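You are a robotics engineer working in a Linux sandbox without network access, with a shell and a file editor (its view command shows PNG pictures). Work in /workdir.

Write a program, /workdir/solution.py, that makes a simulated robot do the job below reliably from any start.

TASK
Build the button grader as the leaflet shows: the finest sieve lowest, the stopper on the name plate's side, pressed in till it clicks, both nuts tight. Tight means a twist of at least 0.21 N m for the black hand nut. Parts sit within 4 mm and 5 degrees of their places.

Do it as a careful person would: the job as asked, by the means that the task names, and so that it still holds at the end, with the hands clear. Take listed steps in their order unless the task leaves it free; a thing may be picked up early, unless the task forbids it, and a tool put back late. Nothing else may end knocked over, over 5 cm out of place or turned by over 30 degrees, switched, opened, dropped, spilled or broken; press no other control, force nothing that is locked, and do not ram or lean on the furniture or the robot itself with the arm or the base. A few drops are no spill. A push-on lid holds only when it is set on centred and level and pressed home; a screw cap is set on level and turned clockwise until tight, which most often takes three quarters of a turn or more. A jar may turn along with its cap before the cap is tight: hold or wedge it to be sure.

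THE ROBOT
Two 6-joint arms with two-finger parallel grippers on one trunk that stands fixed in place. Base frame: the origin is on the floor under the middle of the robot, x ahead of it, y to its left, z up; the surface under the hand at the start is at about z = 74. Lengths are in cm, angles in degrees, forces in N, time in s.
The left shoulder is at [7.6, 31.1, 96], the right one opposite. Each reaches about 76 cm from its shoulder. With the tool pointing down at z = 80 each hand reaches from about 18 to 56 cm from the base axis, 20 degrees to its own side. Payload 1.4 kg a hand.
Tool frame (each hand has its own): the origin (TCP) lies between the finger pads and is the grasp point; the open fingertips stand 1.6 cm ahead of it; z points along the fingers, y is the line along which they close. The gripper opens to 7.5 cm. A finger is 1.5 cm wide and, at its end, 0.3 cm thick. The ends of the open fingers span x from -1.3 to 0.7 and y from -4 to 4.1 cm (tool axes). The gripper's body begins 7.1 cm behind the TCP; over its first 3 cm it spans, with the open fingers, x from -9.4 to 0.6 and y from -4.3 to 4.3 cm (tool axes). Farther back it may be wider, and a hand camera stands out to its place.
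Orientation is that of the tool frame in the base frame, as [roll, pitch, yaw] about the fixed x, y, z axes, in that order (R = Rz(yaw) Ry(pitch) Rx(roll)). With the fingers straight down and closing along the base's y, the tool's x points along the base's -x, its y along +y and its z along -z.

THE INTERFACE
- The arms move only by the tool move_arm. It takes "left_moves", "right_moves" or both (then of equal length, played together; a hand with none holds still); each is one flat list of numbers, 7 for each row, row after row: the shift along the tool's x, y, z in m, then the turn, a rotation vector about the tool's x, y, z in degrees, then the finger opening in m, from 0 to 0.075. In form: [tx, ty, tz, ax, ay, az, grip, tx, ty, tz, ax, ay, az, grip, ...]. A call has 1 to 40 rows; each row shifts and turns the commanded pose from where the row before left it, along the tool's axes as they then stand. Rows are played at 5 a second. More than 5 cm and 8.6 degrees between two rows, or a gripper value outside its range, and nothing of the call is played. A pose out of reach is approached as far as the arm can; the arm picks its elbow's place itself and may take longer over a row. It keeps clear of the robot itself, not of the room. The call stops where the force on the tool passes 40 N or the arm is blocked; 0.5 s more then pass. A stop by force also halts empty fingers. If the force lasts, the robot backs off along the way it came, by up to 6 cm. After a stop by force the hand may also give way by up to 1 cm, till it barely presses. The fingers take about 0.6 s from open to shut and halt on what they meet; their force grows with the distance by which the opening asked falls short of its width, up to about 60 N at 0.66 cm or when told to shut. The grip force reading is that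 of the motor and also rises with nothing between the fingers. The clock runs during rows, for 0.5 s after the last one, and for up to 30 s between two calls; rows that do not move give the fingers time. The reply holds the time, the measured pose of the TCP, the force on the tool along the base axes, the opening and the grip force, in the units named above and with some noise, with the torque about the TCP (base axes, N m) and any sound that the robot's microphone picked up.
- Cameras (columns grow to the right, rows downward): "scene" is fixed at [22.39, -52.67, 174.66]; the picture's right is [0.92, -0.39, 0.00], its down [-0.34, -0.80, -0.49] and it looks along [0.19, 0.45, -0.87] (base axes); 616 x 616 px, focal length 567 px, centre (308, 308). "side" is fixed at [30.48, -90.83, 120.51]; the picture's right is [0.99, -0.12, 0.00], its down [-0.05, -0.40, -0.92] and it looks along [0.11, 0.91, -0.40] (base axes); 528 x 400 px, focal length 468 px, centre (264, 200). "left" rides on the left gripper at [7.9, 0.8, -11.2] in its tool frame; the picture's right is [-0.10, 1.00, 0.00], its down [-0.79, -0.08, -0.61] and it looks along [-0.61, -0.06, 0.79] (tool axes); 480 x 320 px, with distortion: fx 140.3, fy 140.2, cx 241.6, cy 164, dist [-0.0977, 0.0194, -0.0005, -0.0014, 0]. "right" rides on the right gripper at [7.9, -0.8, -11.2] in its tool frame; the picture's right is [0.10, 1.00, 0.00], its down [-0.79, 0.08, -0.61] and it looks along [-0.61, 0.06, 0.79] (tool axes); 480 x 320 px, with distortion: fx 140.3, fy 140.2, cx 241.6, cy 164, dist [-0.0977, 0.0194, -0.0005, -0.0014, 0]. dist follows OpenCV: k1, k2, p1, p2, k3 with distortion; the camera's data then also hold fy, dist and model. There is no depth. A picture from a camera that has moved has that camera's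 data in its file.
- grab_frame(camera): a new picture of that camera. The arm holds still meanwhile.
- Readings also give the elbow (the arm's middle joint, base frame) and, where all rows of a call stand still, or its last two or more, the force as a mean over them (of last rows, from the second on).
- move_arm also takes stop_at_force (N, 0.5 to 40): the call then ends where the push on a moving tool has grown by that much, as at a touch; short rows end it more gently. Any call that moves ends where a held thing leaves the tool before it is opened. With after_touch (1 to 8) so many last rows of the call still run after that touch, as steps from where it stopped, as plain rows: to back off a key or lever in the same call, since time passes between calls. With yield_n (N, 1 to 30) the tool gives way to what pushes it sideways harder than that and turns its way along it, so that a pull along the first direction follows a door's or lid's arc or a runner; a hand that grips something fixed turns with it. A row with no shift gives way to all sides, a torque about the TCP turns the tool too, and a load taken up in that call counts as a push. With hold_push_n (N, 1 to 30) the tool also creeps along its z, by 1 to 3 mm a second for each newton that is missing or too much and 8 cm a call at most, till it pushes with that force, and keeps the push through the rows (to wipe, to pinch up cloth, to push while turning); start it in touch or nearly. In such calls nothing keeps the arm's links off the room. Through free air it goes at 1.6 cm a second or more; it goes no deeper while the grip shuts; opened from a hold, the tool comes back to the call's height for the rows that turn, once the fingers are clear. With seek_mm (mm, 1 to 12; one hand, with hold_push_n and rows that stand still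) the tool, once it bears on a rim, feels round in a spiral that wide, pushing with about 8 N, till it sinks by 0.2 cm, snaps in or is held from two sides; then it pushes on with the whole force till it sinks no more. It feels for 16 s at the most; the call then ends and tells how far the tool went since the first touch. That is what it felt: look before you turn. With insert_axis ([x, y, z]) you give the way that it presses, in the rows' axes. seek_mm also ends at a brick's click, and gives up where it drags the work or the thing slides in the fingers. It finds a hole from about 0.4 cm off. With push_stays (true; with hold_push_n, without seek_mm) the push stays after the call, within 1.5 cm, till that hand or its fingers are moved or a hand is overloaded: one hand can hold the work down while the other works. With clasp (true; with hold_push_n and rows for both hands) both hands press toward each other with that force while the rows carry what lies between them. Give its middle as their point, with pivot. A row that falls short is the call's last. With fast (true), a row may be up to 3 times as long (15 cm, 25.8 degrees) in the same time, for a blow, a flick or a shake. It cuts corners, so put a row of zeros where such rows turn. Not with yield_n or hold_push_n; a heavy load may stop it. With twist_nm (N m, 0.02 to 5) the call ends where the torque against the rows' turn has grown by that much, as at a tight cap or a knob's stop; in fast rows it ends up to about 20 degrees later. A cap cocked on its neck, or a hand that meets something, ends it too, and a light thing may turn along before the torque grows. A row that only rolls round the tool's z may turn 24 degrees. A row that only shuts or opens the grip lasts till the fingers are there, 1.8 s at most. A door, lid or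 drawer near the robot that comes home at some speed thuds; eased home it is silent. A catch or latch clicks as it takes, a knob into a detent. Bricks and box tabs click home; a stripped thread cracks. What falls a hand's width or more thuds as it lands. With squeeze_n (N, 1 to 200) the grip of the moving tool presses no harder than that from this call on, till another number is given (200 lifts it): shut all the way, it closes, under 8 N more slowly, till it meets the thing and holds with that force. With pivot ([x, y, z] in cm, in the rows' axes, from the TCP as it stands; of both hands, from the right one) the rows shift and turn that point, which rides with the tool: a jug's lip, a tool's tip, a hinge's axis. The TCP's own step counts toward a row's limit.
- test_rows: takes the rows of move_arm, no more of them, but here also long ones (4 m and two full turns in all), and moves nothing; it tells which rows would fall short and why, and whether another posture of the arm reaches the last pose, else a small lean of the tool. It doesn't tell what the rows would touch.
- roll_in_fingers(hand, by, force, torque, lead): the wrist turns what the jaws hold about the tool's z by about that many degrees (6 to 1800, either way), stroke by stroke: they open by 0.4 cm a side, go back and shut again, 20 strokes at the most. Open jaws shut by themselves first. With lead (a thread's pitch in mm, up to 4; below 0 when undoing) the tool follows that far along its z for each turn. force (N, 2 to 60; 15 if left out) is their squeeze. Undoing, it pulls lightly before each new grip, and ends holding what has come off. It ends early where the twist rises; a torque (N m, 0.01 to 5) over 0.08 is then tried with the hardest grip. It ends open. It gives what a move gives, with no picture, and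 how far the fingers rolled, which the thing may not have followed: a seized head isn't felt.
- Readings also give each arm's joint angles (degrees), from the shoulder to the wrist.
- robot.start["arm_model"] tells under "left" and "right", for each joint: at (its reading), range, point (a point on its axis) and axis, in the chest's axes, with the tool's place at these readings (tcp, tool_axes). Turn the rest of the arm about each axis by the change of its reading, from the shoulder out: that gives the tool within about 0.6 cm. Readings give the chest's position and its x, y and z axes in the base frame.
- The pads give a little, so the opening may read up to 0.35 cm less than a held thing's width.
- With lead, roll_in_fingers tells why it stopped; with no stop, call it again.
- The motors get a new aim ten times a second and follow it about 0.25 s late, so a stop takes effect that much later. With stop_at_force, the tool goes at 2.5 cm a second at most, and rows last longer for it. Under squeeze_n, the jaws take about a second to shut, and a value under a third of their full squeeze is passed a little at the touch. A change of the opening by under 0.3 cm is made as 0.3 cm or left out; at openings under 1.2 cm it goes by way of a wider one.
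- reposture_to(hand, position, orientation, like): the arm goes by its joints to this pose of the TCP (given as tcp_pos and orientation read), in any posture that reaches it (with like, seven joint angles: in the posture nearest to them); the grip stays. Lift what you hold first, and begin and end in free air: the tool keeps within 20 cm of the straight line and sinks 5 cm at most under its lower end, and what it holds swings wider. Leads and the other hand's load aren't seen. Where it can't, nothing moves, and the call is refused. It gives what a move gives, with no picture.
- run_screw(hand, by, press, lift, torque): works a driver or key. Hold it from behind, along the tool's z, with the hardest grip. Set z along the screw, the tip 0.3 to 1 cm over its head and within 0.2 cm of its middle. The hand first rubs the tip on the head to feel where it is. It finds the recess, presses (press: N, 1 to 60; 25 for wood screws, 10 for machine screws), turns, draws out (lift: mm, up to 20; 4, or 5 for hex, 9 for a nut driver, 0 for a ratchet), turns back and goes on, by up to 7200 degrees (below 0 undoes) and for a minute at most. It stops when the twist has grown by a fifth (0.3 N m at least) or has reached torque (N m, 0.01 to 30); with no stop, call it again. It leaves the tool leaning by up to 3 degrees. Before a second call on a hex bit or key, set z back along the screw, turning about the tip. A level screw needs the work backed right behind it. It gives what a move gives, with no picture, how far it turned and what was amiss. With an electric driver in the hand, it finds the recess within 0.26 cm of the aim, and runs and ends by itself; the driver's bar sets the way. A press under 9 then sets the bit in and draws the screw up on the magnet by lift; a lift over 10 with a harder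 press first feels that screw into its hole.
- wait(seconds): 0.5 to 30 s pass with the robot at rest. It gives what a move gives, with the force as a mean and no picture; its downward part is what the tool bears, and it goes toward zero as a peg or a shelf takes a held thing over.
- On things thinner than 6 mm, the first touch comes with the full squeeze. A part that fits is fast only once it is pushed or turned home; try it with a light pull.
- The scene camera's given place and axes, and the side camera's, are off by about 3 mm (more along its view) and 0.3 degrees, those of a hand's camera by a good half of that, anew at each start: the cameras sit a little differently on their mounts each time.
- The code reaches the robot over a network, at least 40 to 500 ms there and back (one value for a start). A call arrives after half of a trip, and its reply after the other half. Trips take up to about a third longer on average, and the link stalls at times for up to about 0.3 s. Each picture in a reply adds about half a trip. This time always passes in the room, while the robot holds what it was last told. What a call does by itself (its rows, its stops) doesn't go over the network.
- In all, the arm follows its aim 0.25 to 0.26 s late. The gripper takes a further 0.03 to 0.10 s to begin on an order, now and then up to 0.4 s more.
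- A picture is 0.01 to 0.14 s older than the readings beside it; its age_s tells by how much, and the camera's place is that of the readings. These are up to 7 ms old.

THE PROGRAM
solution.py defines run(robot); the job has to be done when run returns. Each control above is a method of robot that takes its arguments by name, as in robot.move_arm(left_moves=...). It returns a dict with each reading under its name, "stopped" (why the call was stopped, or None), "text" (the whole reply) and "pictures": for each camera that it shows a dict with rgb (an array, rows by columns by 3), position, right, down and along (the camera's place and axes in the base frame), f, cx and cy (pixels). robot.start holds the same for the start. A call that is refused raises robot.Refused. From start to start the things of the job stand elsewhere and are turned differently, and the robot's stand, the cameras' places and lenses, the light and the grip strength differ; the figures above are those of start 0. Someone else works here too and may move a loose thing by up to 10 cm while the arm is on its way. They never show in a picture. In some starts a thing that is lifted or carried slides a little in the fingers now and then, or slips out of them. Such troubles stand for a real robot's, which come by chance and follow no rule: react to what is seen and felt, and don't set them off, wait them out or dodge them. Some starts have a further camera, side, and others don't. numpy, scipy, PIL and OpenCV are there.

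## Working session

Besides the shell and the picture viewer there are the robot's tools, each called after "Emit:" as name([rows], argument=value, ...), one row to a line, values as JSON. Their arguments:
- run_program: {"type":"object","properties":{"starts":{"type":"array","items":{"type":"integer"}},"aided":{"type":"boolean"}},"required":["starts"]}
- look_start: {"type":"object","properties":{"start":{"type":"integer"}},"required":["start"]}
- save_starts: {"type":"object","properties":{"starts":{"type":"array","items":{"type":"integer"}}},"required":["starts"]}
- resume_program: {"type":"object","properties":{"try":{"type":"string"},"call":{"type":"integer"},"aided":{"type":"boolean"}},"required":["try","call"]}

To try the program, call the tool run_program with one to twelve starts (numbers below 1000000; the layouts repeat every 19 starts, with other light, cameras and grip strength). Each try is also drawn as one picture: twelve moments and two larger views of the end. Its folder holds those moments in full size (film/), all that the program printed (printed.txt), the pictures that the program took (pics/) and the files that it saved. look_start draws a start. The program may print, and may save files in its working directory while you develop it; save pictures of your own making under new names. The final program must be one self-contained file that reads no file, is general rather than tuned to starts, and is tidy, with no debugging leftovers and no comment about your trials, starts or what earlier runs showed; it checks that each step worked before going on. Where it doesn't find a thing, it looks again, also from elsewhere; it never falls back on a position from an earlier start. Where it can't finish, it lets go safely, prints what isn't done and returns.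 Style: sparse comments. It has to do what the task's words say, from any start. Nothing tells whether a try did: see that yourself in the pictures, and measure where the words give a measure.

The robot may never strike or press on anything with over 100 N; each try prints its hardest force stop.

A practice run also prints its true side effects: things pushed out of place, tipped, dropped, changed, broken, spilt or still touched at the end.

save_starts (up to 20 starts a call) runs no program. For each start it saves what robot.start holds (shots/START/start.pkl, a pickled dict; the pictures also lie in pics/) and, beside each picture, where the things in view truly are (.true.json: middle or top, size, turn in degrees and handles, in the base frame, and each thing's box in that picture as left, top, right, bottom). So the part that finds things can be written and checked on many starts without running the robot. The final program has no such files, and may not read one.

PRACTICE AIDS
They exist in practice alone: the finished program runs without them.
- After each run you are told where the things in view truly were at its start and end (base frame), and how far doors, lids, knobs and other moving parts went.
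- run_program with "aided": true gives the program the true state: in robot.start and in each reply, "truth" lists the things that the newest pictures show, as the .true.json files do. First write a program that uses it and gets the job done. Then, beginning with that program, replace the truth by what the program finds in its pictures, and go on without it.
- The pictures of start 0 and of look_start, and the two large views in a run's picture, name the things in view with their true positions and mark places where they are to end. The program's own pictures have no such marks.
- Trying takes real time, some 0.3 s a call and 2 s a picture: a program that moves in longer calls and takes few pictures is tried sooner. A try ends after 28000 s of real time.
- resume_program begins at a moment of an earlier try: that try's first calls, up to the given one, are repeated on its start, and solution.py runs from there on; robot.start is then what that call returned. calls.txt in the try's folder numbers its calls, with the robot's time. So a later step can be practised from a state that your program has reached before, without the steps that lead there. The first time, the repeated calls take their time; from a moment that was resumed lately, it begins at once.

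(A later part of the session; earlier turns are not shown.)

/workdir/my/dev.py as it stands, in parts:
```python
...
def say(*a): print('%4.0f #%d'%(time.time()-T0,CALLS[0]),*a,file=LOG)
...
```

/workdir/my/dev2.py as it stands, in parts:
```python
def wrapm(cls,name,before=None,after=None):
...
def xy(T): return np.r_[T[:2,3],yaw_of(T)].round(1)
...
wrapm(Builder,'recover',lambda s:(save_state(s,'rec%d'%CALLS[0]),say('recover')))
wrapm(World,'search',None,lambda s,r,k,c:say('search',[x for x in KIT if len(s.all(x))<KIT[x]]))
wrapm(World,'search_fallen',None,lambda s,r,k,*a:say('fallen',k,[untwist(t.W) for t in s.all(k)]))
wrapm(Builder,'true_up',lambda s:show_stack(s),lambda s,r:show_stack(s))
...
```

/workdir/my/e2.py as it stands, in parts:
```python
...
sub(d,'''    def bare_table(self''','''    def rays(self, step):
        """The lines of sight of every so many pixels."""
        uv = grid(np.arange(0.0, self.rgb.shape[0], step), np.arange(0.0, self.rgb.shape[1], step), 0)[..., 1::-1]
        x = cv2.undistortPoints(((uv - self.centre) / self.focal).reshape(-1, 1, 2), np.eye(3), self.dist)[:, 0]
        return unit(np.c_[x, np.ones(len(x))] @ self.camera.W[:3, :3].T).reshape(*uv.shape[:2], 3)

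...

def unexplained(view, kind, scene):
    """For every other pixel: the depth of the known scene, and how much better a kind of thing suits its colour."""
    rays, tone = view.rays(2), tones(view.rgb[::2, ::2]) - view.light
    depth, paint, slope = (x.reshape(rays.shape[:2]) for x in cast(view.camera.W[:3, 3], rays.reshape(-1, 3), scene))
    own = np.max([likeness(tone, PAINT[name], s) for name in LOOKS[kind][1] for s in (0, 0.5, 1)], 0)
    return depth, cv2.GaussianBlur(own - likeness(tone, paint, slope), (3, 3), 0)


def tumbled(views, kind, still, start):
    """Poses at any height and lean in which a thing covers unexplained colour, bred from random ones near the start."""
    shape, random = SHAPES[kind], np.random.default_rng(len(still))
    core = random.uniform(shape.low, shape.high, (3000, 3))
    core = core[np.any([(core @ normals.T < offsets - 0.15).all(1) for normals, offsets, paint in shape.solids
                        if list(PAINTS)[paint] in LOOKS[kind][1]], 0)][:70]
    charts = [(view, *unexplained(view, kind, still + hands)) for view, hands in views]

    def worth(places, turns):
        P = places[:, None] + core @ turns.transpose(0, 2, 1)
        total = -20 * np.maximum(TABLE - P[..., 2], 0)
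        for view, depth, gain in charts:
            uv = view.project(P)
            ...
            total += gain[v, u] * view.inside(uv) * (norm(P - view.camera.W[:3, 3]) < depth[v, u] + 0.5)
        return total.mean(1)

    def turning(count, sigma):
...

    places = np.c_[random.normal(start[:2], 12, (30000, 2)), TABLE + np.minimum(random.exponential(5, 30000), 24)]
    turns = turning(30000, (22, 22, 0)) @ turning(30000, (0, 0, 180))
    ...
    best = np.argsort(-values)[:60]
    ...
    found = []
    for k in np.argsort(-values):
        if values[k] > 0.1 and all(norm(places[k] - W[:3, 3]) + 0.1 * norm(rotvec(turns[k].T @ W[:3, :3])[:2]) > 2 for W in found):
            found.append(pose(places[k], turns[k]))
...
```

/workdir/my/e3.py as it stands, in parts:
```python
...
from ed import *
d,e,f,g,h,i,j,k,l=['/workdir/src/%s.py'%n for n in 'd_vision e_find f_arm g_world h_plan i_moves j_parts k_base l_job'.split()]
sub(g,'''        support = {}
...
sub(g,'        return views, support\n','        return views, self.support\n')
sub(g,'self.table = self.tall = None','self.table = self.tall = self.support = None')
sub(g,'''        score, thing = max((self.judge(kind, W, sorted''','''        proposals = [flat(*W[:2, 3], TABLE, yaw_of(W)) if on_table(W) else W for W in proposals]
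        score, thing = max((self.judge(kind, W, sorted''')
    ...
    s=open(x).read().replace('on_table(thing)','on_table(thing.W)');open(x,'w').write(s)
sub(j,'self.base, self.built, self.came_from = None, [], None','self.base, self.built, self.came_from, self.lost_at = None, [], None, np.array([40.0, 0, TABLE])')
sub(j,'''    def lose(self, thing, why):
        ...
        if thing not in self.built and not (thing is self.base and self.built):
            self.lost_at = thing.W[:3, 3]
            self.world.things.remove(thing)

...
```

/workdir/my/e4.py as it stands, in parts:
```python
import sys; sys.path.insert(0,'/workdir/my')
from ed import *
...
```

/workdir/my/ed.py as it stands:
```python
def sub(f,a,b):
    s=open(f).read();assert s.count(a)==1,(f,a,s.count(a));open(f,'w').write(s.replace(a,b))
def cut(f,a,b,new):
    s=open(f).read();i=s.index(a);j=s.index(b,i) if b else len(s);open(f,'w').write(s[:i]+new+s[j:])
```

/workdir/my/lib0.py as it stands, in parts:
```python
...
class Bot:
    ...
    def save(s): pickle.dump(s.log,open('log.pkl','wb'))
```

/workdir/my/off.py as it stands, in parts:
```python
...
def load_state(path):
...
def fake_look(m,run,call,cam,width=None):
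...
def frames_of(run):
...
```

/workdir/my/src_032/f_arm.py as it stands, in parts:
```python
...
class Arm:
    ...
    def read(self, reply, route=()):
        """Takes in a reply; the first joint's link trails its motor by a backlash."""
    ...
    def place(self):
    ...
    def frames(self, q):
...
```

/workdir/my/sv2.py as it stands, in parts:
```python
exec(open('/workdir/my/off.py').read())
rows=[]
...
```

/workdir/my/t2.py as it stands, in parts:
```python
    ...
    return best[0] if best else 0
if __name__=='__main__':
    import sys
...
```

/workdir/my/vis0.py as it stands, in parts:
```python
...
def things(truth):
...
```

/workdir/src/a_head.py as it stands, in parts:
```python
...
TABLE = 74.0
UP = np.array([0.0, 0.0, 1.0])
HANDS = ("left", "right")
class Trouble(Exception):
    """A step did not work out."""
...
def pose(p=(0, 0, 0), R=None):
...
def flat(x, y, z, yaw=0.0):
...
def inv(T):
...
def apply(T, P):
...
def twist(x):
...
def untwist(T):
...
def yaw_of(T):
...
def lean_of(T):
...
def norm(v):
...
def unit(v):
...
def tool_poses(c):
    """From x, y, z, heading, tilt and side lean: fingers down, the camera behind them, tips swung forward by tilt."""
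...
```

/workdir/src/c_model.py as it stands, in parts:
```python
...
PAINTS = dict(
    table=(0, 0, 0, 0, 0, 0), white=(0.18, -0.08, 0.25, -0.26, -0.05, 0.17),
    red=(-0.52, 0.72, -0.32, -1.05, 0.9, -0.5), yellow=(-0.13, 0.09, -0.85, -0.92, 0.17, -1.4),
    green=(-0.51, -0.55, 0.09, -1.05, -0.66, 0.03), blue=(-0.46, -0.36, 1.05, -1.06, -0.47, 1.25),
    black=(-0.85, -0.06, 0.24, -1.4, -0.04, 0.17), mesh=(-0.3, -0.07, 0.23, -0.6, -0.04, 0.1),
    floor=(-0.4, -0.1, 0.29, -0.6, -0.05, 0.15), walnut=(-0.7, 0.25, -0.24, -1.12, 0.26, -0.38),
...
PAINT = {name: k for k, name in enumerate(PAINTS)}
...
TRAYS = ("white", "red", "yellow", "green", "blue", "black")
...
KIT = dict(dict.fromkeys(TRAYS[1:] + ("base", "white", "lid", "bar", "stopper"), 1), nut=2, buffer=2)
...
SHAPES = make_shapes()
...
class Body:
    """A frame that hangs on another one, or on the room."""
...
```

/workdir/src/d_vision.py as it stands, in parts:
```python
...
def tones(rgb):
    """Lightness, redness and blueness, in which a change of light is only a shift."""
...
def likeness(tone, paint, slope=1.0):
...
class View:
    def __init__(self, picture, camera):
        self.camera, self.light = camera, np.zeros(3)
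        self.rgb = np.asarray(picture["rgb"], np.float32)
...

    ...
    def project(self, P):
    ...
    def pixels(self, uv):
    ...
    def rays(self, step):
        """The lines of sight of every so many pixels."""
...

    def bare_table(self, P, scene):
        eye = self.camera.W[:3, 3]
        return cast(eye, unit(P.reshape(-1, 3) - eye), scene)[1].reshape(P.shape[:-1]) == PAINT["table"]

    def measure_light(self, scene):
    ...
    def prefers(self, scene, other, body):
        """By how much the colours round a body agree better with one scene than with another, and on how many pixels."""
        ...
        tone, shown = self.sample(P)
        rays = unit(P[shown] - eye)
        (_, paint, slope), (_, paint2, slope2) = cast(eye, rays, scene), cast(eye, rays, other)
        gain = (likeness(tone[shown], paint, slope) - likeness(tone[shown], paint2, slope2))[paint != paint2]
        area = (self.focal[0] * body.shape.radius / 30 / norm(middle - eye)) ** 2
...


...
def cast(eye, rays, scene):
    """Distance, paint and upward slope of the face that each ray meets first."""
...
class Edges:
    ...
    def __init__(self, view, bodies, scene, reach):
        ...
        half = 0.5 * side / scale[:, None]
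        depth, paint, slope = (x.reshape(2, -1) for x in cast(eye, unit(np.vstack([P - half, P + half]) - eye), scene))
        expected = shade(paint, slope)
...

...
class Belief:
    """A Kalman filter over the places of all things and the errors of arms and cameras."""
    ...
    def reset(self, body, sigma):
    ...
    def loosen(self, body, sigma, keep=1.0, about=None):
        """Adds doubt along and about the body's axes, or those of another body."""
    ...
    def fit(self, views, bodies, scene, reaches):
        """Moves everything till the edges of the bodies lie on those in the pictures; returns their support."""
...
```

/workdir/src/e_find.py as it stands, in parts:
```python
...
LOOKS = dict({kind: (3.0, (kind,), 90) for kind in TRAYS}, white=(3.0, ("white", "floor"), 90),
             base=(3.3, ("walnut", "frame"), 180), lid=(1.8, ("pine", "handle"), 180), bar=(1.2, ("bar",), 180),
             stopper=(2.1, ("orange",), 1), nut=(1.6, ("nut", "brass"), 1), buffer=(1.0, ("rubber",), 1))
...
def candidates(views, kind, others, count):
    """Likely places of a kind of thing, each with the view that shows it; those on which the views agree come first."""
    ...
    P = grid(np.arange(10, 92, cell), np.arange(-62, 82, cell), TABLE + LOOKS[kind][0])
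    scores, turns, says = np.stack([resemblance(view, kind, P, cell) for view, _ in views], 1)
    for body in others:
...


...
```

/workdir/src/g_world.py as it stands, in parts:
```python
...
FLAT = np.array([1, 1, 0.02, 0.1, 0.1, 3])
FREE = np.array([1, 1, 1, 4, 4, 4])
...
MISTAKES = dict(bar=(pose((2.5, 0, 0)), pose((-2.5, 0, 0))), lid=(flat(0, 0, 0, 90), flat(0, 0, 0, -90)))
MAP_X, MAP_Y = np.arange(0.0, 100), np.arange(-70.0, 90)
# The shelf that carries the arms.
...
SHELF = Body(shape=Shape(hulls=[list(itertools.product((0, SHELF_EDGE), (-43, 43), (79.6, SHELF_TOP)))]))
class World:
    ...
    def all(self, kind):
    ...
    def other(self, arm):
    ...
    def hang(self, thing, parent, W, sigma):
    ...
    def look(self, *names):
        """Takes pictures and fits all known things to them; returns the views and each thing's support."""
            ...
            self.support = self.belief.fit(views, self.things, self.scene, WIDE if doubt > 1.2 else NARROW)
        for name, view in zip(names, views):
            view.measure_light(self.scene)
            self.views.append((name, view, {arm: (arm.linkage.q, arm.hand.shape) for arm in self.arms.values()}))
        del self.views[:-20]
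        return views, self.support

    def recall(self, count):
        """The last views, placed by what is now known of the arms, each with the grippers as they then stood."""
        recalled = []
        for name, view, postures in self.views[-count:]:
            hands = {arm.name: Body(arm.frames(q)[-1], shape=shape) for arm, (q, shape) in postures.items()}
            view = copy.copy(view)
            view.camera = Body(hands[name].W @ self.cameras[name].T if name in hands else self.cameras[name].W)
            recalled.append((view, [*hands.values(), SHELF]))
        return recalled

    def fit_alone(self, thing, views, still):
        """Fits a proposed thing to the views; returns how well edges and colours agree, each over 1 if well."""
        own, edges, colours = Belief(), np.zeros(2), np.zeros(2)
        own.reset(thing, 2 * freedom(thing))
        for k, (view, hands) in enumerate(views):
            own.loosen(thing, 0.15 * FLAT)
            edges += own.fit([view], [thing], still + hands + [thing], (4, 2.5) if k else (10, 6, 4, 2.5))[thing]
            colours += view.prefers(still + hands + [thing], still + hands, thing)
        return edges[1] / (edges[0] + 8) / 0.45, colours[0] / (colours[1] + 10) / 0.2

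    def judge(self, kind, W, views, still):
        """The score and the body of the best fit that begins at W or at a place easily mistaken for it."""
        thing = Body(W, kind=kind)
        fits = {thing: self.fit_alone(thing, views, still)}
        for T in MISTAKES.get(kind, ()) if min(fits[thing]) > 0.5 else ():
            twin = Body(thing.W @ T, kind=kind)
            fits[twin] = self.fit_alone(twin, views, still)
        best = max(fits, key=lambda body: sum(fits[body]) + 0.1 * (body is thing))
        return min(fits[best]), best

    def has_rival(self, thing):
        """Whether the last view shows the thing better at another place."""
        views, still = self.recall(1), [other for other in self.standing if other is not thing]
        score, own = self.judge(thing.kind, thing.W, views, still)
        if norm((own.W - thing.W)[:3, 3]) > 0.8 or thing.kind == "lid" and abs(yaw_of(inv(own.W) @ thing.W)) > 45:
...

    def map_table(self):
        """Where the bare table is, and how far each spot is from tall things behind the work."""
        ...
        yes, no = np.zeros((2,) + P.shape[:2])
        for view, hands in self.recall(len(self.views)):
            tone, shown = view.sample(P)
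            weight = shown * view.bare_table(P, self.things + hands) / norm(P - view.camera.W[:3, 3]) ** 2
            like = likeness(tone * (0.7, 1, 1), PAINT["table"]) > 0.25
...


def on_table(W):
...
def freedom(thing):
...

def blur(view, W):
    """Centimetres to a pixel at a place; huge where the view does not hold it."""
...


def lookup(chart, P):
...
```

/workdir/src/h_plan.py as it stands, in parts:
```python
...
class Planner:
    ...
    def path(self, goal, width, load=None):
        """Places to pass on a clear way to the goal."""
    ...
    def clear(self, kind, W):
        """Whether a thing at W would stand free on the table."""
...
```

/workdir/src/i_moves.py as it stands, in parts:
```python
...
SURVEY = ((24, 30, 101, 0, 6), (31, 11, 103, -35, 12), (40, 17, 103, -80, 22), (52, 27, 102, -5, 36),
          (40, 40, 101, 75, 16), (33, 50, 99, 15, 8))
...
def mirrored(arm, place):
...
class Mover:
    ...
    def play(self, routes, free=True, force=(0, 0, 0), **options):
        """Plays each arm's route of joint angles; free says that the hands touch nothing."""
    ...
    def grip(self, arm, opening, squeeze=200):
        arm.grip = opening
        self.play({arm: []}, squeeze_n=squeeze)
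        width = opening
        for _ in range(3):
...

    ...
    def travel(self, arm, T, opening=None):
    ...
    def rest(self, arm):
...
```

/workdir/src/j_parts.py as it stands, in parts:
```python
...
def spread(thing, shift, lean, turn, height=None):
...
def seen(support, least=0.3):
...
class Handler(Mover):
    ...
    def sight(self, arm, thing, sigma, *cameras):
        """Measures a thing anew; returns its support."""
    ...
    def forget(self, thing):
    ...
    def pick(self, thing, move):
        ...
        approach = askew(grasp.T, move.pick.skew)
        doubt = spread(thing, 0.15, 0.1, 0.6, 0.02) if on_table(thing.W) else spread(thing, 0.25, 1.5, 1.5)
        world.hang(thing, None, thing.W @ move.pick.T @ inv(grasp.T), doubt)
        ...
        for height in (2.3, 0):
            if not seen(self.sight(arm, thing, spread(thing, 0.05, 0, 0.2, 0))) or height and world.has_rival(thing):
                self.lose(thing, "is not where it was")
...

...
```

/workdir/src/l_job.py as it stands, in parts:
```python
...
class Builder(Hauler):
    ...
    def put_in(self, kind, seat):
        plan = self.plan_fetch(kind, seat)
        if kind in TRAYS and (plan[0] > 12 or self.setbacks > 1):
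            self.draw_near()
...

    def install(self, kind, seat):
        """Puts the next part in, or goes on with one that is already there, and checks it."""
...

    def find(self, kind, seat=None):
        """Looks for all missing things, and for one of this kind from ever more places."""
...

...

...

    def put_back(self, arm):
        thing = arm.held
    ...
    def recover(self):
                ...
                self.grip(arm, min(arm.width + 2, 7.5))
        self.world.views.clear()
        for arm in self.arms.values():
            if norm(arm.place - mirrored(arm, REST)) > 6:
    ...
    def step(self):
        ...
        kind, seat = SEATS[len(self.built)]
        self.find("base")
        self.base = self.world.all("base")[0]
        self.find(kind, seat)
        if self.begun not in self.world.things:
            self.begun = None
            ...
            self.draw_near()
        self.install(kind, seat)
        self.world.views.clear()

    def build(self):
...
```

```bash
cd /workdir; for k in 17 11 16 18; do echo "--- $k"; python3 my/lg.py 033_start$k 'stack|reach|STATE|TEXT|pull|sight base|width|let_go|detour|recover|nest|==|File|^ ' | grep -A2 -E 'DROP|fallen|TROUBLE|truth' | grep -v '^--' | sed -E 's/array//g' | cut -c1-135 | head -42; done
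```

```text
--- 17
#41 DROP on base [37.9 16.7 -145.5]
#44 truth pan [37.4, 17.4, 78.2] -55.0/14;
#44 TROUBLE dropped
#51 search ['white']
#54 search ['white']
#57 fallen white []
#60 search ['white']
#60 fallen white []
#63 search ['white']
#63 fallen white []
#66 search []
#66 pick white [36.6 18.5 36.1] left 3.2 (20, 1, 1.5)
#68 TROUBLE the white is not where it was
#74 search ['white']
#77 search ['white']
#80 fallen white []
#83 search ['white']
#83 fallen white []
#86 search ['white']
#86 fallen white []
#89 search []
#89 set_aside white
#91 TROUBLE the white is not where it was
#97 search ['white']
#100 search ['white']
#103 fallen white []
#106 search []
#106 set_aside white
#110 TROUBLE the white is not where it was
#116 search ['white']
#119 search ['white']
#122 fallen white []
#125 search ['white']
#125 fallen white []
#128 search ['white']
#128 fallen white []
#131 search []
#131 set_aside white
#135 TROUBLE the white is not where it was
#142 search ['white']
#145 search ['white']
#148 fallen white []
--- 11
#43 DROP on blue [52 50 -156.1]
#46 truth
#46 TROUBLE dropped
#53 search ['white']
#56 search ['white']
#61 TROUBLE the white is not where it was
#67 search ['white']
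#70 search ['white']
#81 TROUBLE an arm touched something
#84 set_aside bar
#84 pick bar [36.2 7.9 85.2] right 2.1 (0, -2)
#275 TROUBLE the white is not where it was
#281 search ['white']
#284 search ['white']
#287 fallen white []
#290 search ['white']
#290 fallen white []
#293 search ['white']
#293 fallen white []
#296 search ['white']
#296 fallen white []
#299 search ['white']
#299 fallen white []
#302 search ['white']
#302 fallen white []
#306 search ['white']
#306 fallen white []
#309 search ['white']
#309 fallen white []
#312 search ['white']
#312 fallen white []
#315 search ['white']
#315 fallen white []
#318 search ['white']
#318 fallen white []
#321 search ['white']
#321 fallen white []
#321 TROUBLE cannot find the white
#327 search ['white']
#330 search ['white']
#333 fallen white []
#336 search ['white']
--- 16
#46 DROP on lid [59.2 33.8 21.4]
#49 truth pan [60.8, 33.0, 76.4] 22.0/9;
#49 TROUBLE dropped
#56 search []
#56 pick white [60.2 34.7 25.3] left 2.4 (25, 1, 0)
#58 TROUBLE the white is not where it was
#64 search []
#64 set_aside bar
#66 TROUBLE the bar is not where it was
#72 search []
#94 pick white [60.9 34.1 27.2] left 6.7 (10, 1, -3)
#108 TROUBLE the white was not gripped
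#115 search ['white']
#118 search ['white']
#230 TROUBLE the white would not go in
#231 set_down [51.1 53.6 16.6]
#235 sight white [498 130] rel [-47.54 -9.69 2.87 -2.65 1.75 126.51] TRUE [-48.24 -8.56 2.9] 127.0 10 hand [-.1 .25 .57 1.78 -16.26 -.6
#285 DROP on green [53.8 -26.9 -147.1]
#288 truth red [54.8, -27.2, 77.2] -146.0/17;
#288 TROUBLE dropped
#295 search ['red']
#298 search ['red']
#301 fallen red [([54.2 , -26.32, 75.78, -16.9 , -15.06, -142.83])]
#301 pick red [54.2 -26.3 -145.2] right 2.0 (20, 1, 0)
#303 sight red [341 288] rel [26.32 21.11 1.88 1.98 -17.76 -33.69] TRUE [25.74 21.13 1.7] -35.0 17
#338 DROP on lid [45.7 34.1 -74.8]
#341 truth yellow [47.8, 33.0, 76.7] -163.0/16;
#341 TROUBLE dropped
#348 search []
#348 pick yellow [46.9 34.1 18.7] left 3.2 (10, -1, 0)
#372 TROUBLE an arm touched something
#373 set_down [31.6 35.4 -13.6]
#377 sight yellow [461 417] rel [-23.62 -21.65 2.89 -.03 -.29 96.56] TRUE [-23.63 -21.6 2.9] 7.0 0 hand [.22 -.28 .83 -2.05 -14.24 -.37
#429 DROP on black [44.1 -11.6 133.2]
#432 truth
#432 TROUBLE dropped
#439 search ['green']
#442 search ['green']
#447 TROUBLE the green is not where it was
#453 search ['green']
#456 search ['green']
#461 TROUBLE the green is not where it was
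--- 18
#50 DROP on bar [40.8 8.5 16]
#53 truth pan [40.6, 8.4, 77.9] -82.0/25;
#53 TROUBLE dropped
#60 search ['white']
#63 search ['white']
#66 fallen white []
#69 search ['white']
#69 fallen white []
#73 search ['white']
#73 fallen white []
#77 search ['white']
#77 fallen white []
#81 search ['white']
#81 fallen white [([40.08, 7.96, 76.66, -23.57, -15.26, 97.9])]
#81 pick white [40.1 8 98.2] right 2.4 (15, 1, 0)
#83 sight white [385 259] rel [-3.39 -8.52 2.52 21.47 15.66 -72.1] TRUE [-3.41 -9.18 2.4] 15.0 25
#136 DROP on bar [40 2.9 -154.7]
#139 truth red [39.1, 3.1, 79.7] -70.0/28;
#139 TROUBLE dropped
#146 search ['red']
#149 search ['red']
#152 fallen red [([38.55, 2.81, 78.43, 12.99, -26.33, -65.69])]
#152 pick red [38.5 2.8 -70] right 2.1 (20, 1, 0)
#155 sight red [338 305] rel [2.01 -9.29 4.38 27.56 -7.21 29.46] TRUE [2.04 -10.03 4.2] 27.0 28
#195 DROP on blue [42.6 39.9 16.8]
#198 truth yellow [45.7, 40.5, 77.4] 17.0/26;
#198 TROUBLE dropped
#205 search ['yellow']
#208 search ['yellow']
#211 fallen yellow [([43.85, 40.29, 76.02, -36.73, -5.62, -158.67])]
#211 pick yellow [43.8 40.3 -162.5] left 2.5 (20, -1, 0)
#213 sight yellow [336 303] rel [-35.67 -8.65 2.01 -25.41 16.56 112.19] TRUE [-35.89 -8.03 1.9] 114.0 26
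#262 DROP on black [46 -14 -82.6]
#265 truth
#265 TROUBLE dropped
#272 search ['green']
#275 search []
#277 TROUBLE the green is not where it was
#283 search ['green']
#286 search ['green']
#289 fallen green [([45.42, -13.76, 76.93, -.96, 1.06, 4.94])]
#289 set_aside bar
```

```bash
cd /workdir; cat > my/e5.py <<'EOF'
import sys; sys.path.insert(0,'/workdir/my')
from ed import *
d,e,f,g,h,i,j,k,l=['/workdir/src/%s.py'%n for n in 'd_vision e_find f_arm g_world h_plan i_moves j_parts k_base l_job'.split()]
sub(d,'self.camera, self.light = camera, np.zeros(3)','self.camera, self.light, self.robot = camera, np.zeros(3), []')
sub(d,'''    def bare_table(self, P, scene):
        eye = self.camera.W[:3, 3]
        return cast(eye, unit(P.reshape(-1, 3) - eye), scene)[1].reshape(P.shape[:-1]) == PAINT["table"]
''','''    def expect(self, P, scene):
        """Distance, paint and slope of what the picture should show in the direction of each point."""
        eye = self.camera.W[:3, 3]
        return [x.reshape(P.shape[:-1]) for x in cast(eye, unit(P.reshape(-1, 3) - eye), scene + self.robot)]

    def bare_table(self, P, scene):
        return self.expect(P, scene)[1] == PAINT["table"]
''')
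sub(d,'''        rays = unit(P[shown] - eye)
        (_, paint, slope), (_, paint2, slope2) = cast(eye, rays, scene), cast(eye, rays, other)
''','''        (_, paint, slope), (_, paint2, slope2) = self.expect(P[shown], scene), self.expect(P[shown], other)
''')
sub(d,'''(x.reshape(2, -1) for x in cast(eye, unit(np.vstack([P - half, P + half]) - eye), scene))''','''view.expect(np.array([P - half, P + half]), scene)''')
sub(d,'''        """The lines of sight of every so many pixels."""''','''        """A point on the line of sight of every so many pixels."""''')
sub(d,'''        return unit(np.c_[x, np.ones(len(x))] @ self.camera.W[:3, :3].T).reshape(*uv.shape[:2], 3)''','''        return apply(self.camera.W, np.c_[x, np.ones(len(x))]).reshape(*uv.shape[:2], 3)''')
sub(e,'for view, _ in views], 1)','for view in views], 1)')
sub(e,'''    rays, tone = view.rays(2), tones(view.rgb[::2, ::2]) - view.light
    depth, paint, slope = (x.reshape(rays.shape[:2]) for x in cast(view.camera.W[:3, 3], rays.reshape(-1, 3), scene))
''','''    tone = tones(view.rgb[::2, ::2]) - view.light
    depth, paint, slope = view.expect(view.rays(2), scene)
''')
sub(e,'(view, *unexplained(view, kind, still + hands)) for view, hands in views]','(view, *unexplained(view, kind, still)) for view in views]')
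cut(g,'        for name, view in zip(names, views):','    def map_table','''        for name, view in zip(names, views):
            view.measure_light(self.scene)
            self.views.append((name, view, view.camera.W, {arm: (arm.linkage.q, arm.hand.shape) for arm in self.arms.values()}))
        del self.views[:-20]
        return views, self.support

    def recall(self, count):
        """The last views with the grippers as they then stood; those of the survey are placed anew."""
        recalled = []
        for name, view, W, postures in self.views[-count:]:
            hands = {arm.name: Body(arm.frames(q)[-1], shape=shape) for arm, (q, shape) in postures.items()}
            if self.table is None:
                W = hands[name].W @ self.cameras[name].T if name in hands else self.cameras[name].W
            view = copy.copy(view)
            view.camera, view.robot = Body(W), [*hands.values(), SHELF]
            recalled.append(view)
        return recalled

    def judge(self, kind, W, views, still, free=False):
        """The best fit that begins at W or at a place easily mistaken for it."""
        fits = [fit_alone(Body(W, kind=kind), views, still, free)]
        if fits[0].score > 0.5:
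            fits += [fit_alone(Body(fits[0].thing.W @ T, kind=kind), views, still, free) for T in MISTAKES.get(kind, ())]
        return max(fits, key=lambda fit: fit.merit + 0.1 * (fit is fits[0]))

    def has_rival(self, thing):
        """Whether the last view shows the thing better at another place."""
        views, still = self.recall(1), [other for other in self.standing if other is not thing]
        own = self.judge(thing.kind, thing.W, views, still)
        off = inv(own.thing.W) @ thing.W
        if norm(off[:3, 3]) > 0.8 or thing.kind == "lid" and abs(yaw_of(off)) > 45:
            return True
        rivals = [self.judge(thing.kind, W, views, still) for _, W in candidates(views, thing.kind, still, 2)
                  if norm((W - thing.W)[:3, 3]) < 14]
        return any(rival.score > max(own.score + 0.1, 1) and norm((rival.thing.W - own.thing.W)[:3, 3]) > 0.6 for rival in rivals)

    def turn_round(self, thing, views):
        """Settles which way round the name plate or the lid's hole is."""
        turned = Body(thing.W @ flat(0, 0, 0, 180), kind=thing.kind)
        still = [other for other in self.standing if other is not thing]
        if sum(view.prefers(still + [turned], still + [thing], thing)[0] for view in views) > 0:
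            self.hang(thing, None, turned.W, 0.2 * freedom(thing))

    def flat_fits(self, kind, views):
        fits, still = [], self.standing
        for first, W in candidates(views, kind, still, 3):
            if all(norm((W - fit.thing.W)[:3, 3]) > 2 or fit.score < 1 for fit in fits):
                fits.append(self.judge(kind, W, sharpest(views, W, first), still))
                if len(fits) == 10 or sum(fit.score > 1.5 for fit in fits) == KIT[kind] - len(self.all(kind)):
                    break
        return fits

    def search(self, kinds, count):
        """Looks on the table for the missing things of these kinds, in the last views."""
        views = self.recall(count)
        for kind in kinds:
            if len(self.all(kind)) < KIT[kind]:
                self.admit(self.flat_fits(kind, views), views)

    def admit(self, fits, views):
        for score, _, thing in sorted(fits, key=lambda fit: -fit.merit):
            twins = self.all(thing.kind)
            if score > 1 and len(twins) < KIT[thing.kind] and all(norm((thing.W - twin.W)[:3, 3]) > 2 for twin in twins):
                self.things.append(thing)
                self.belief.reset(thing, 0.7 * freedom(thing))
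                if thing.kind in ("base", "lid"):
                    self.turn_round(thing, views)

''')
sub(g,'for view, hands in self.recall(len(self.views)):','for view in self.recall(len(self.views)):')
sub(g,'view.bare_table(P, self.things + hands)','view.bare_table(P, self.things)')
sub(g,'''def blur(view''','''def fit_alone(thing, views, still, free):
    """Fits a proposed thing, flat or free to lean; its score is over 1 where edges and colours both agree."""
    own, scene, edges = Belief(), still + [thing], np.zeros(2)
    own.reset(thing, 2 * (FREE if free else FLAT) * (1, 1, 1, 1, 1, 1.5 * (thing.shape.radius > 3)))
    for k, some in enumerate([views] if free else [[view] for view in views]):
        own.loosen(thing, 0.15 * FLAT)
        edges += own.fit(some, [thing], scene, (4, 2.5) if k else (10, 6, 4, 2.5))[thing]
    colours = sum(view.prefers(scene, still, thing) for view in views)
    scores = edges[1] / (edges[0] + 8) / 0.45, colours[0] / (colours[1] + 10) / 0.2
    return Fit(min(scores), 2 * scores[0] + scores[1], thing)


def sharpest(views, W, first=None):
    return sorted(views, key=lambda view: blur(view, W) * (view is not first))[:4]


def blur(view''')
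sub(g,'''MAP_X, MAP_Y =''','''Fit = collections.namedtuple("Fit", "score merit thing")
MAP_X, MAP_Y =''')
sub(i,'''        arm.grip = opening
        self.play({arm: []}, squeeze_n=squeeze)''','''        arm.grip = opening
        self.world.views.clear()
        self.play({arm: []}, squeeze_n=squeeze)''')
sub(l,'''        self.world.views.clear()
        for arm''','''        for arm''')
sub(l,'''        self.install(kind, seat)
        self.world.views.clear()
''','''        self.install(kind, seat)
''')
EOF
python3 my/e5.py
cat > my/fl.py <<'EOF'
exec(open('/workdir/my/off.py').read())
import re
CASES=[('033_start17',44,'white',(37.4,17.4,78.2),14),('033_start11',46,'white',(52.1,55.3,77.8),0),('033_start16',49,'white',(60.8,33,76.4),9),('033_start16',288,'red',(54.8,-27.2,77.2),17),
('033_start16',341,'yellow',(47.8,33,76.7),16),('033_start16',432,'green',(48.1,-14,77.3),0),('033_start18',53,'white',(40.6,8.4,77.9),25),('033_start18',139,'red',(39.1,3.1,79.7),28),('033_start18',198,'yellow',(45.7,40.5,77.4),26),('033_start18',265,'green',(45.4,-13.8,78.4),0)]
def setup(case,n):
    run,call,kind,true,tilt=case
    m=load_state('/workdir/runs/%s/rec%d.pkl'%(run,call));w=m.world;w.views=[]
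    for a in m.arms.values():
        if a.held: m.forget(a.held);a.held=None;a.width=2
    for c,cam in [f for f in frames_of(run) if f[0]>call][:n]: fake_look(m,run,c,cam)
    return m,w
def show(views,things,n=170):
    ims=[]
    for v in views:
        b=things[0];uv=v.project(apply(b.W,b.shape.middle));k=int(np.clip(24/blur(v,b.W),30,330));s=n/k
        im=np.ascontiguousarray(cv2.resize(cv2.getRectSubPix(v.rgb,(k,k),tuple(map(float,np.clip(uv,0,600)))),(n,n)).clip(0,255).astype(np.uint8))
        for b,col in zip(things,((255,0,255),(0,255,255))):
            for u in (v.project(apply(b.W,b.shape.points[b.shape.points[:,2]>b.shape.high[2]-.01][::2]))-uv)*s+n/2: cv2.circle(im,tuple(map(int,u.clip(-9,999))),0,col,-1)
        ims.append(im)
    return np.hstack(ims+[0*ims[0]]*(4-len(ims)))
def rep(f,case): return '%.1f/%.1f d%.1f t%.0f'%(f.score,f.merit,norm(apply(f.thing.W,f.thing.shape.middle)-case[3]),lean_of(f.thing.W))
if __name__=='__main__':
  rows=[]
  for i in map(int,sys.argv[3:]):
    case=CASES[i];kind=case[2];m,w=setup(case,int(sys.argv[2]));views=w.recall(8);still=w.standing;t0=time.time()
    fl=sorted(w.flat_fits(kind,views),key=lambda f:-f.merit)[:2];t1=time.time()
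    P=tumbled(sharpest(views,pose(m.lost_at*(1,1,0)+TABLE*UP)),kind,still,m.lost_at);t2=time.time()
    fr=[w.judge(kind,W,sharpest(views,W),still,True) for W in P+[f.thing.W for f in fl]]
    print(i,kind,case[4],'flat',*[rep(f,case) for f in fl],'\n   prop',*[rep(Fit(0,0,Body(W,kind=kind)),case)[8:] for W in P],'\n   free',*[rep(f,case)+';' for f in fr],'%.0f %.0f %.0f s'%(t1-t0,t2-t1,time.time()-t2),flush=True)
    b=max(fr,key=lambda f:f.merit).thing;rows.append(show(sharpest(views,pose(case[3])),[b]))
  Image.fromarray(np.vstack(rows)).save(sys.argv[1])
EOF
export OMP_NUM_THREADS=1 OPENBLAS_NUM_THREADS=1; python3 my/fl.py /tmp/a.png 6 0 1 2 3 4 > /tmp/a.txt 2>&1 & python3 my/fl.py /tmp/b.png 6 5 6 7 8 9 > /tmp/b.txt 2>&1; wait; cat /tmp/a.txt /tmp/b.txt; python3 -c "
from PIL import Image;import numpy as np
Image.fromarray(np.hstack([np.array(Image.open('/tmp/%s.png'%x)) for x in 'ab'])).save('/tmp/c.png')"
```

```text
0 white 14 flat 0.9/3.5 d3.0 t0 0.9/3.5 d3.0 t0 
   prop d48.0 t46 d49.4 t38 d42.8 t23 d44.6 t74 d35.7 t30 
   free 0.2/2.1 d46.2 t42; 0.2/2.7 d49.3 t38; 0.6/2.4 d43.2 t22; 0.4/2.8 d44.5 t76; 0.6/3.5 d35.2 t28; 1.3/4.5 d1.1 t13; 1.3/4.5 d1.1 t13; 5 7 2 s
1 white 0 flat 0.6/3.0 d47.1 t0 0.6/2.9 d47.1 t0 
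   prop d28.6 t38 d29.7 t53 d31.8 t7 d30.4 t50 d29.0 t66 
   free 0.0/3.5 d28.6 t38; 0.0/3.5 d29.7 t53; 0.0/3.9 d31.8 t7; 0.0/3.5 d30.4 t50; 0.0/3.2 d29.0 t66; 0.7/3.1 d47.1 t3; 0.7/3.0 d47.1 t2; 3 6 2 s
2 white 9 flat 1.1/5.5 d2.3 t0 1.1/5.2 d0.9 t0 
   prop d49.4 t62 d38.5 t34 d44.7 t32 d46.1 t24 d44.5 t37 
   free 0.1/2.1 d49.4 t61; 0.2/2.7 d39.4 t28; 0.3/2.8 d44.7 t33; 0.2/3.2 d46.1 t24; 0.2/2.2 d43.7 t47; 1.7/7.0 d1.7 t8; 1.7/7.0 d1.7 t8; 3 7 2 s
3 red 17 flat 0.8/2.6 d2.4 t0 0.8/2.5 d2.4 t0 
   prop d1.2 t16 d1.7 t24 d2.4 t36 d1.3 t25 d10.7 t34 
   free 1.8/5.6 d1.2 t17; 1.8/5.6 d1.2 t17; 0.9/2.9 d2.3 t40; 0.9/2.8 d1.6 t22; 0.3/1.8 d10.6 t18; 1.8/5.6 d1.2 t17; 1.1/3.5 d1.9 t11; 2 7 2 s
4 yellow 16 flat 1.0/3.4 d1.6 t0 0.9/3.3 d2.1 t0 
   prop d2.1 t25 d1.7 t19 d1.1 t16 
   free 1.9/5.8 d1.7 t16; 1.9/5.8 d1.7 t16; 1.4/4.9 d1.7 t15; 1.9/5.8 d1.7 t16; 1.9/5.8 d1.7 t16; 4 8 2 s
5 green 0 flat 0.0/0.8 d5.5 t0 -1.6/-1.2 d9.7 t0 
   prop d4.9 t5 d4.9 t16 d6.5 t35 d6.6 t47 d5.8 t19 
   free 1.3/4.2 d4.8 t1; 1.3/4.2 d4.8 t1; 0.5/1.7 d5.8 t29; 0.4/1.9 d5.5 t47; 0.9/2.7 d5.1 t17; 0.9/2.9 d4.5 t2; -1.6/-1.3 d9.6 t0; 3 6 3 s
6 white 25 flat 0.8/3.2 d3.8 t0 0.8/3.2 d4.3 t0 
   prop d62.1 t35 d26.6 t25 d27.1 t26 d26.9 t24 d27.8 t22 
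   free 0.0/3.2 d62.2 t35; 0.2/3.7 d26.5 t24; 0.2/4.0 d27.1 t23; 0.5/3.8 d26.9 t25; 0.3/4.1 d27.2 t17; 0.9/3.7 d3.4 t12; 1.1/4.3 d3.9 t24; 3 7 2 s
7 red 28 flat 0.7/2.3 d4.3 t0 0.5/1.6 d5.4 t0 
   prop d1.4 t30 d2.1 t20 
   free 1.9/6.1 d1.2 t28; 1.5/5.0 d1.1 t27; 0.8/2.6 d4.7 t15; 0.7/2.1 d4.1 t9; 4 7 2 s
8 yellow 26 flat 0.4/1.6 d3.1 t0 0.4/1.6 d3.0 t0 
   prop d1.5 t24 d2.0 t29 
   free 1.7/5.5 d1.2 t26; 1.7/5.2 d1.3 t26; 1.7/5.5 d1.2 t26; 1.7/5.5 d1.2 t26; 3 6 2 s
9 green 0 flat 1.1/3.9 d4.3 t0 0.3/1.5 d5.0 t0 
   prop d0.6 t3 d1.6 t39 
   free 2.0/6.1 d0.3 t1; 0.9/3.0 d2.3 t30; 1.6/5.3 d0.4 t1; 0.4/1.9 d4.8 t12; 5 7 2 s
```

View /tmp/c.png

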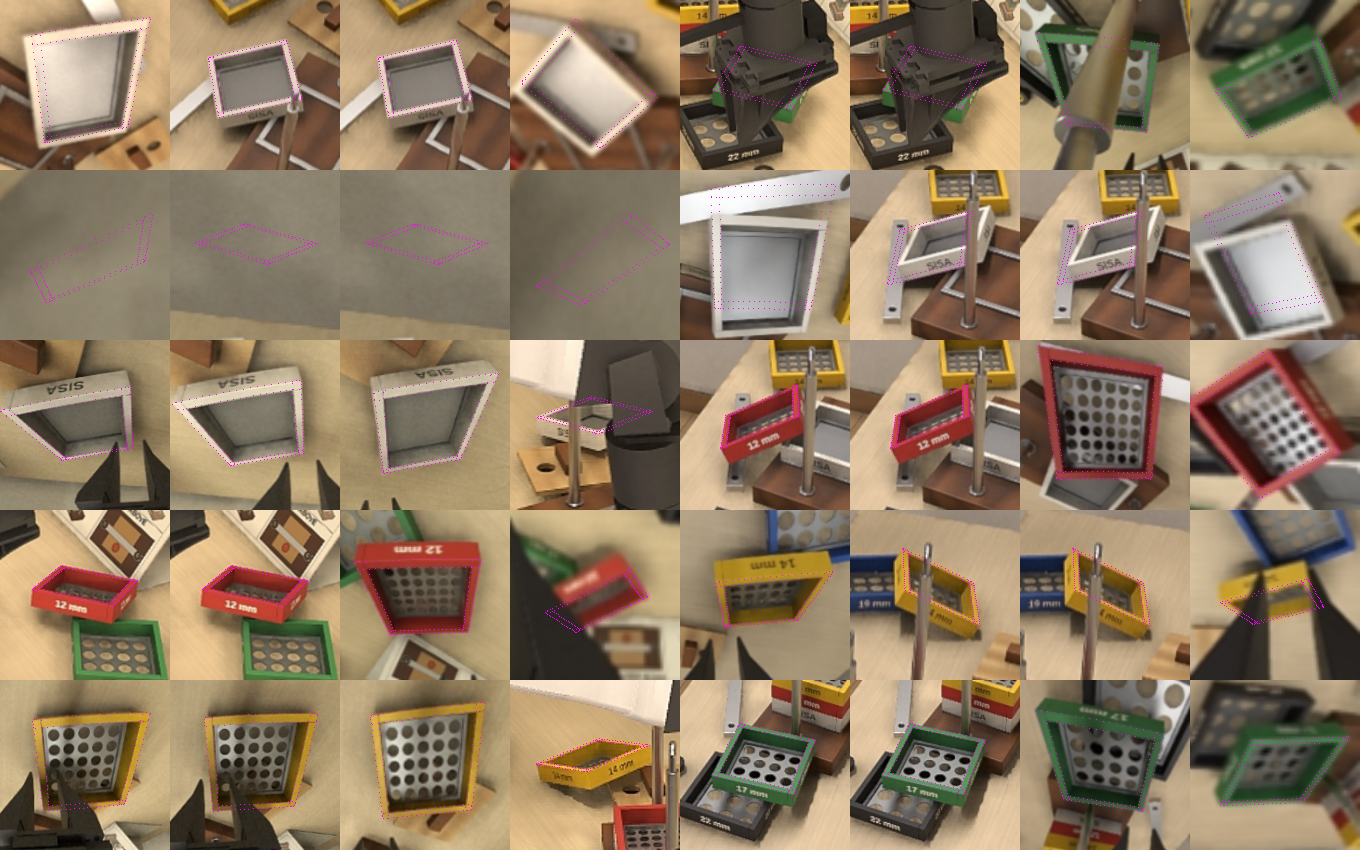

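```bash
cd /workdir; cat > my/e6.py <<'EOF'
import sys; sys.path.insert(0,'/workdir/my')
from ed import *
d,e,f,g,h,i,j,k,l=['/workdir/src/%s.py'%n for n in 'd_vision e_find f_arm g_world h_plan i_moves j_parts k_base l_job'.split()]
cut(e,'def unexplained','    def worth','''def unexplained(view, kind, scene, table):
    """For every other pixel: the depth of the known scene, and how much better a kind of thing suits its colour."""
    tone, P, eye = tones(view.rgb[::2, ::2]) - view.light, view.rays(2), view.camera.W[:3, 3]
    depth, paint, slope = view.expect(P, scene)
    own = np.max([likeness(tone, PAINT[name], s) for name in LOOKS[kind][1] for s in (0, 0.5, 1)], 0)
    own *= lookup(table, eye + unit(P - eye) * depth[..., None]) > 0
    return depth, cv2.GaussianBlur(own - likeness(tone, paint, slope), (3, 3), 0)


def tumbled(views, kind, still, table, start):
    """Poses at any height and lean in which a thing covers unexplained colour, bred from random ones near the start."""
    shape, random = SHAPES[kind], np.random.default_rng(len(still))
    core = random.uniform(shape.low, shape.high, (3000, 3))
    core = core[np.any([(core @ normals.T < offsets - 0.15).all(1) for normals, offsets, paint in shape.solids
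                        if list(PAINTS)[paint] in LOOKS[kind][1]], 0)][:70]
    charts = [(view, *unexplained(view, kind, still, table)) for view in views]

''')
sub(e,'return total.mean(1)','return total.mean(1) - 0.1 * np.maximum(norm(places[:, :2] - start[:2]) - 15, 0)')
sub(e,'random.normal(start[:2], 12, (30000, 2))','random.normal(start[:2], 8, (30000, 2))')
sub(e,'values[k] > 0.1 and all','all')
sub(g,'''    def search(self, kinds, count):
        """Looks on the table for the missing things of these kinds, in the last views."""
        views = self.recall(count)
        for kind in kinds:
            if len(self.all(kind)) < KIT[kind]:
                self.admit(self.flat_fits(kind, views), views)

    def admit(self, fits, views):
        for score, _, thing in sorted(fits, key=lambda fit: -fit.merit):
            twins = self.all(thing.kind)
            if score > 1 and len(twins) < KIT[thing.kind] and all(norm((thing.W - twin.W)[:3, 3]) > 2 for twin in twins):
                self.things.append(thing)
                self.belief.reset(thing, 0.7 * freedom(thing))
                if thing.kind in ("base", "lid"):
                    self.turn_round(thing, views)
''','''    def free_fit(self, kind, views, lost, more):
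        """The best fit for a thing that was lost, and may have come to rest there or on other things near by."""
        still, places, random = self.standing, [lost] + more, np.random.default_rng(len(views))
        if SHAPES[kind].radius > 3:
            places += tumbled(sharpest(views, flat(*lost[:2, 3], TABLE)), kind, still, self.table, lost[:3, 3])
        fits = [self.judge(kind, W, sharpest(views, W), still, True) for W in places]
        for k in range(24 * (SHAPES[kind].radius > 3)):
            W = sorted(fits, key=lambda fit: -fit.merit)[k % 3].thing.W @ twist(random.normal(0, FREE * (1.3, 1.3, 1, 2, 2, 1)))
            fits.append(fit_alone(Body(W, kind=kind), sharpest(views, W), still, True))
        W = max(fits, key=lambda fit: fit.merit).thing.W
        return self.judge(kind, flat(*W[:2, 3], TABLE, yaw_of(W)) if on_table(W) else W, sharpest(views, W), still, not on_table(W))

    def search(self, kinds, count, least=1.0):
        """Looks in the last views for the missing things of these kinds."""
        views = self.recall(count)
        for kind in (kind for kind in kinds if len(self.all(kind)) < KIT[kind]):
            fits = sorted(self.flat_fits(kind, views), key=lambda fit: -fit.merit)
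            if kind in self.lost and not (fits and fits[0].score > 1.5):
                small = SHAPES[kind].radius < 3
                fits = fits * small + [self.free_fit(kind, views, self.lost[kind], [fit.thing.W for fit in fits[:2] if not small])]
            for score, _, thing in fits:
                twins = self.all(kind)
                if score > least and len(twins) < KIT[kind] and all(norm((thing.W - twin.W)[:3, 3]) > 2 for twin in twins):
                    self.things.append(thing)
                    self.belief.reset(thing, 0.7 * freedom(thing))
                    if kind in ("base", "lid"):
                        self.turn_round(thing, views)
''')
sub(g,'''        self.table = self.tall = self.support = None''','''        self.table = self.tall = self.support = None
        self.lost = {}''')
sub(g,'return Fit(min(scores), 2 * scores[0] + scores[1], thing)','return Fit(min(scores), 2 * scores[0] + min(scores[1], 2), thing)')
sub(j,'''            self.lost_at = thing.W[:3, 3]
''','''            self.world.lost[thing.kind] = thing.W
''')
sub(j,'self.came_from, self.lost_at = None, [], None, np.array([40.0, 0, TABLE])','self.came_from = None, [], None')
sub(j,'''else spread(thing, 0.25, 1.5, 1.5)''','''else spread(thing, 0.5, 2.5, 2.5)''')
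sub(j,'''            if not seen(self.sight(arm, thing, spread(thing, 0.05, 0, 0.2, 0))) or height and world.has_rival(thing):''','''            support = self.sight(arm, thing, spread(thing, 0.05, 0, 0.2, 0), *["scene"] * (not on_table(thing.W)))
            if not seen(support) or height and on_table(thing.W) and world.has_rival(thing):''')
cut(l,'    def find(self','    def put_back','''    def find(self, kind):
        """Looks for all missing things, and for one of this kind from ever more places."""
        world = self.world

        def found():
            return any(thing not in self.built for thing in world.all(kind))

        if len(world.things) < sum(KIT.values()):
            world.look("scene", *HANDS)
            world.search(KIT, 8, 1.4)
        lookouts = [(arm, mirrored(arm, place)) for place in SURVEY for arm in self.arms.values()]
        lookouts.sort(key=lambda entry: norm(entry[1][:2] + (8, 0) - world.lost.get(kind, flat(40, 0, 0))[:2, 3]))
        for k, (arm, place) in enumerate(lookouts):
            if found():
                return
            with contextlib.suppress(NoWay):
                self.rest(world.other(arm))
                self.travel(arm, tool_poses(place))
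                world.look(arm.name, *["scene"] * (k % 3 == 2))
                world.search([kind], 12, max(1.3 - 0.1 * k, 1))
        if not found():
            raise Trouble(f"cannot find the {kind}")

''')
sub(l,'''        self.find("base")
        self.base = self.world.all("base")[0]
        self.find(kind, seat)
''','''        if not self.world.all("base"):
            self.find("base")
        self.base = self.world.all("base")[0]
        self.find(kind)
''')
sub(l,'if kind in TRAYS and (plan[0] > 12 or self.setbacks > 1):','if kind in TRAYS and on_table(plan[1].W) and (plan[0] > 12 or self.setbacks > 2):')
s=open('/workdir/my/dev2.py').read()
s=s.replace("wrapm(World,'search_fallen',None,lambda s,r,k,*a:say('fallen',k,[untwist(t.W) for t in s.all(k)]))","wrapm(World,'free_fit',None,lambda s,r,k,*a:say('free_fit',k,'%.1f'%r.score,xy(r.thing.W),'z %.1f lean %.0f'%(r.thing.W[2,3],lean_of(r.thing.W))))").replace("lambda s,r,k,c:say('search'","lambda s,r,k,*c:say('search'")
open('/workdir/my/dev2.py','w').write(s)
s=open('/workdir/my/fl.py').read()
s=s.replace("w.views=[]","w.views=[];w.lost={}")
s=s[:s.index("    fl=sorted")]+'''    fl=sorted(w.flat_fits(kind,views),key=lambda f:-f.merit)[:2]
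    f=w.free_fit(kind,views,w.lost[kind],[f.thing.W for f in fl])
    print(i,kind,case[4],'flat',*[rep(f,case) for f in fl],'free',rep(f,case),'%.0f s'%(time.time()-t0),flush=True)
    rows.append(show(sharpest(views,pose(case[3])),[f.thing]))
  Image.fromarray(np.vstack(rows)).save(sys.argv[1])
'''
open('/workdir/my/fl.py','w').write(s)
EOF
python3 my/e6.py
export OMP_NUM_THREADS=1 OPENBLAS_NUM_THREADS=1; python3 my/fl.py /tmp/a.png 4 0 1 2 6 3 4 5 > /tmp/a.txt 2>&1 & python3 my/fl.py /tmp/b.png 8 0 1 2 6 7 8 9 > /tmp/b.txt 2>&1; wait; cat /tmp/a.txt /tmp/b.txt; python3 -c "
from PIL import Image;import numpy as np
Image.fromarray(np.hstack([np.array(Image.open('/tmp/%s.png'%x))[:680] for x in 'ab'])).save('/tmp/c.png')"
```

```text
0 white 14 flat 0.9/3.0 d2.7 t0 0.8/3.0 d2.7 t0 free 1.7/5.4 d0.8 t14 25 s
1 white 0 flat 0.6/3.0 d6.8 t0 0.6/2.9 d47.2 t0 free 1.8/5.6 d5.3 t0 20 s
2 white 9 flat 1.2/4.4 d1.8 t0 1.1/4.2 d2.1 t0 free 1.6/5.2 d1.7 t8 22 s
6 white 25 flat 0.8/3.2 d4.4 t0 0.7/3.1 d3.8 t0 free 1.7/5.5 d1.2 t25 27 s
3 red 17 flat 0.9/2.8 d2.4 t0 0.9/2.7 d2.4 t0 free 1.9/5.6 d1.2 t17 18 s
4 yellow 16 flat 1.0/3.3 d1.9 t0 1.0/3.2 d1.5 t0 free 1.9/5.7 d1.7 t16 24 s
5 green 0 flat 0.1/1.0 d5.4 t0 -0.0/0.9 d3.5 t0 free 1.2/4.3 d4.8 t1 23 s
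0 white 14 flat 0.8/3.2 d2.7 t0 0.8/3.1 d3.0 t0 free 1.7/5.4 d0.8 t14 29 s
1 white 0 flat 0.7/3.2 d4.2 t0 0.8/3.1 d2.3 t1 free 1.9/5.7 d5.4 t0 20 s
2 white 9 flat 1.1/4.1 d0.9 t0 1.1/4.1 d2.2 t0 free 1.7/5.4 d1.7 t8 22 s
6 white 25 flat 0.8/3.1 d4.6 t0 0.8/3.1 d3.8 t0 free 1.7/5.5 d1.2 t25 32 s
7 red 28 flat 0.8/2.7 d4.5 t0 0.7/2.4 d4.3 t0 free 1.9/5.9 d1.2 t28 40 s
8 yellow 26 flat 0.6/1.9 d2.3 t0 0.5/1.7 d2.7 t0 free 1.6/5.5 d1.2 t26 23 s
9 green 0 flat -1.4/-0.2 d6.9 t0 -1.4/-0.2 d6.8 t0 free 1.9/5.7 d0.3 t2 25 s
```

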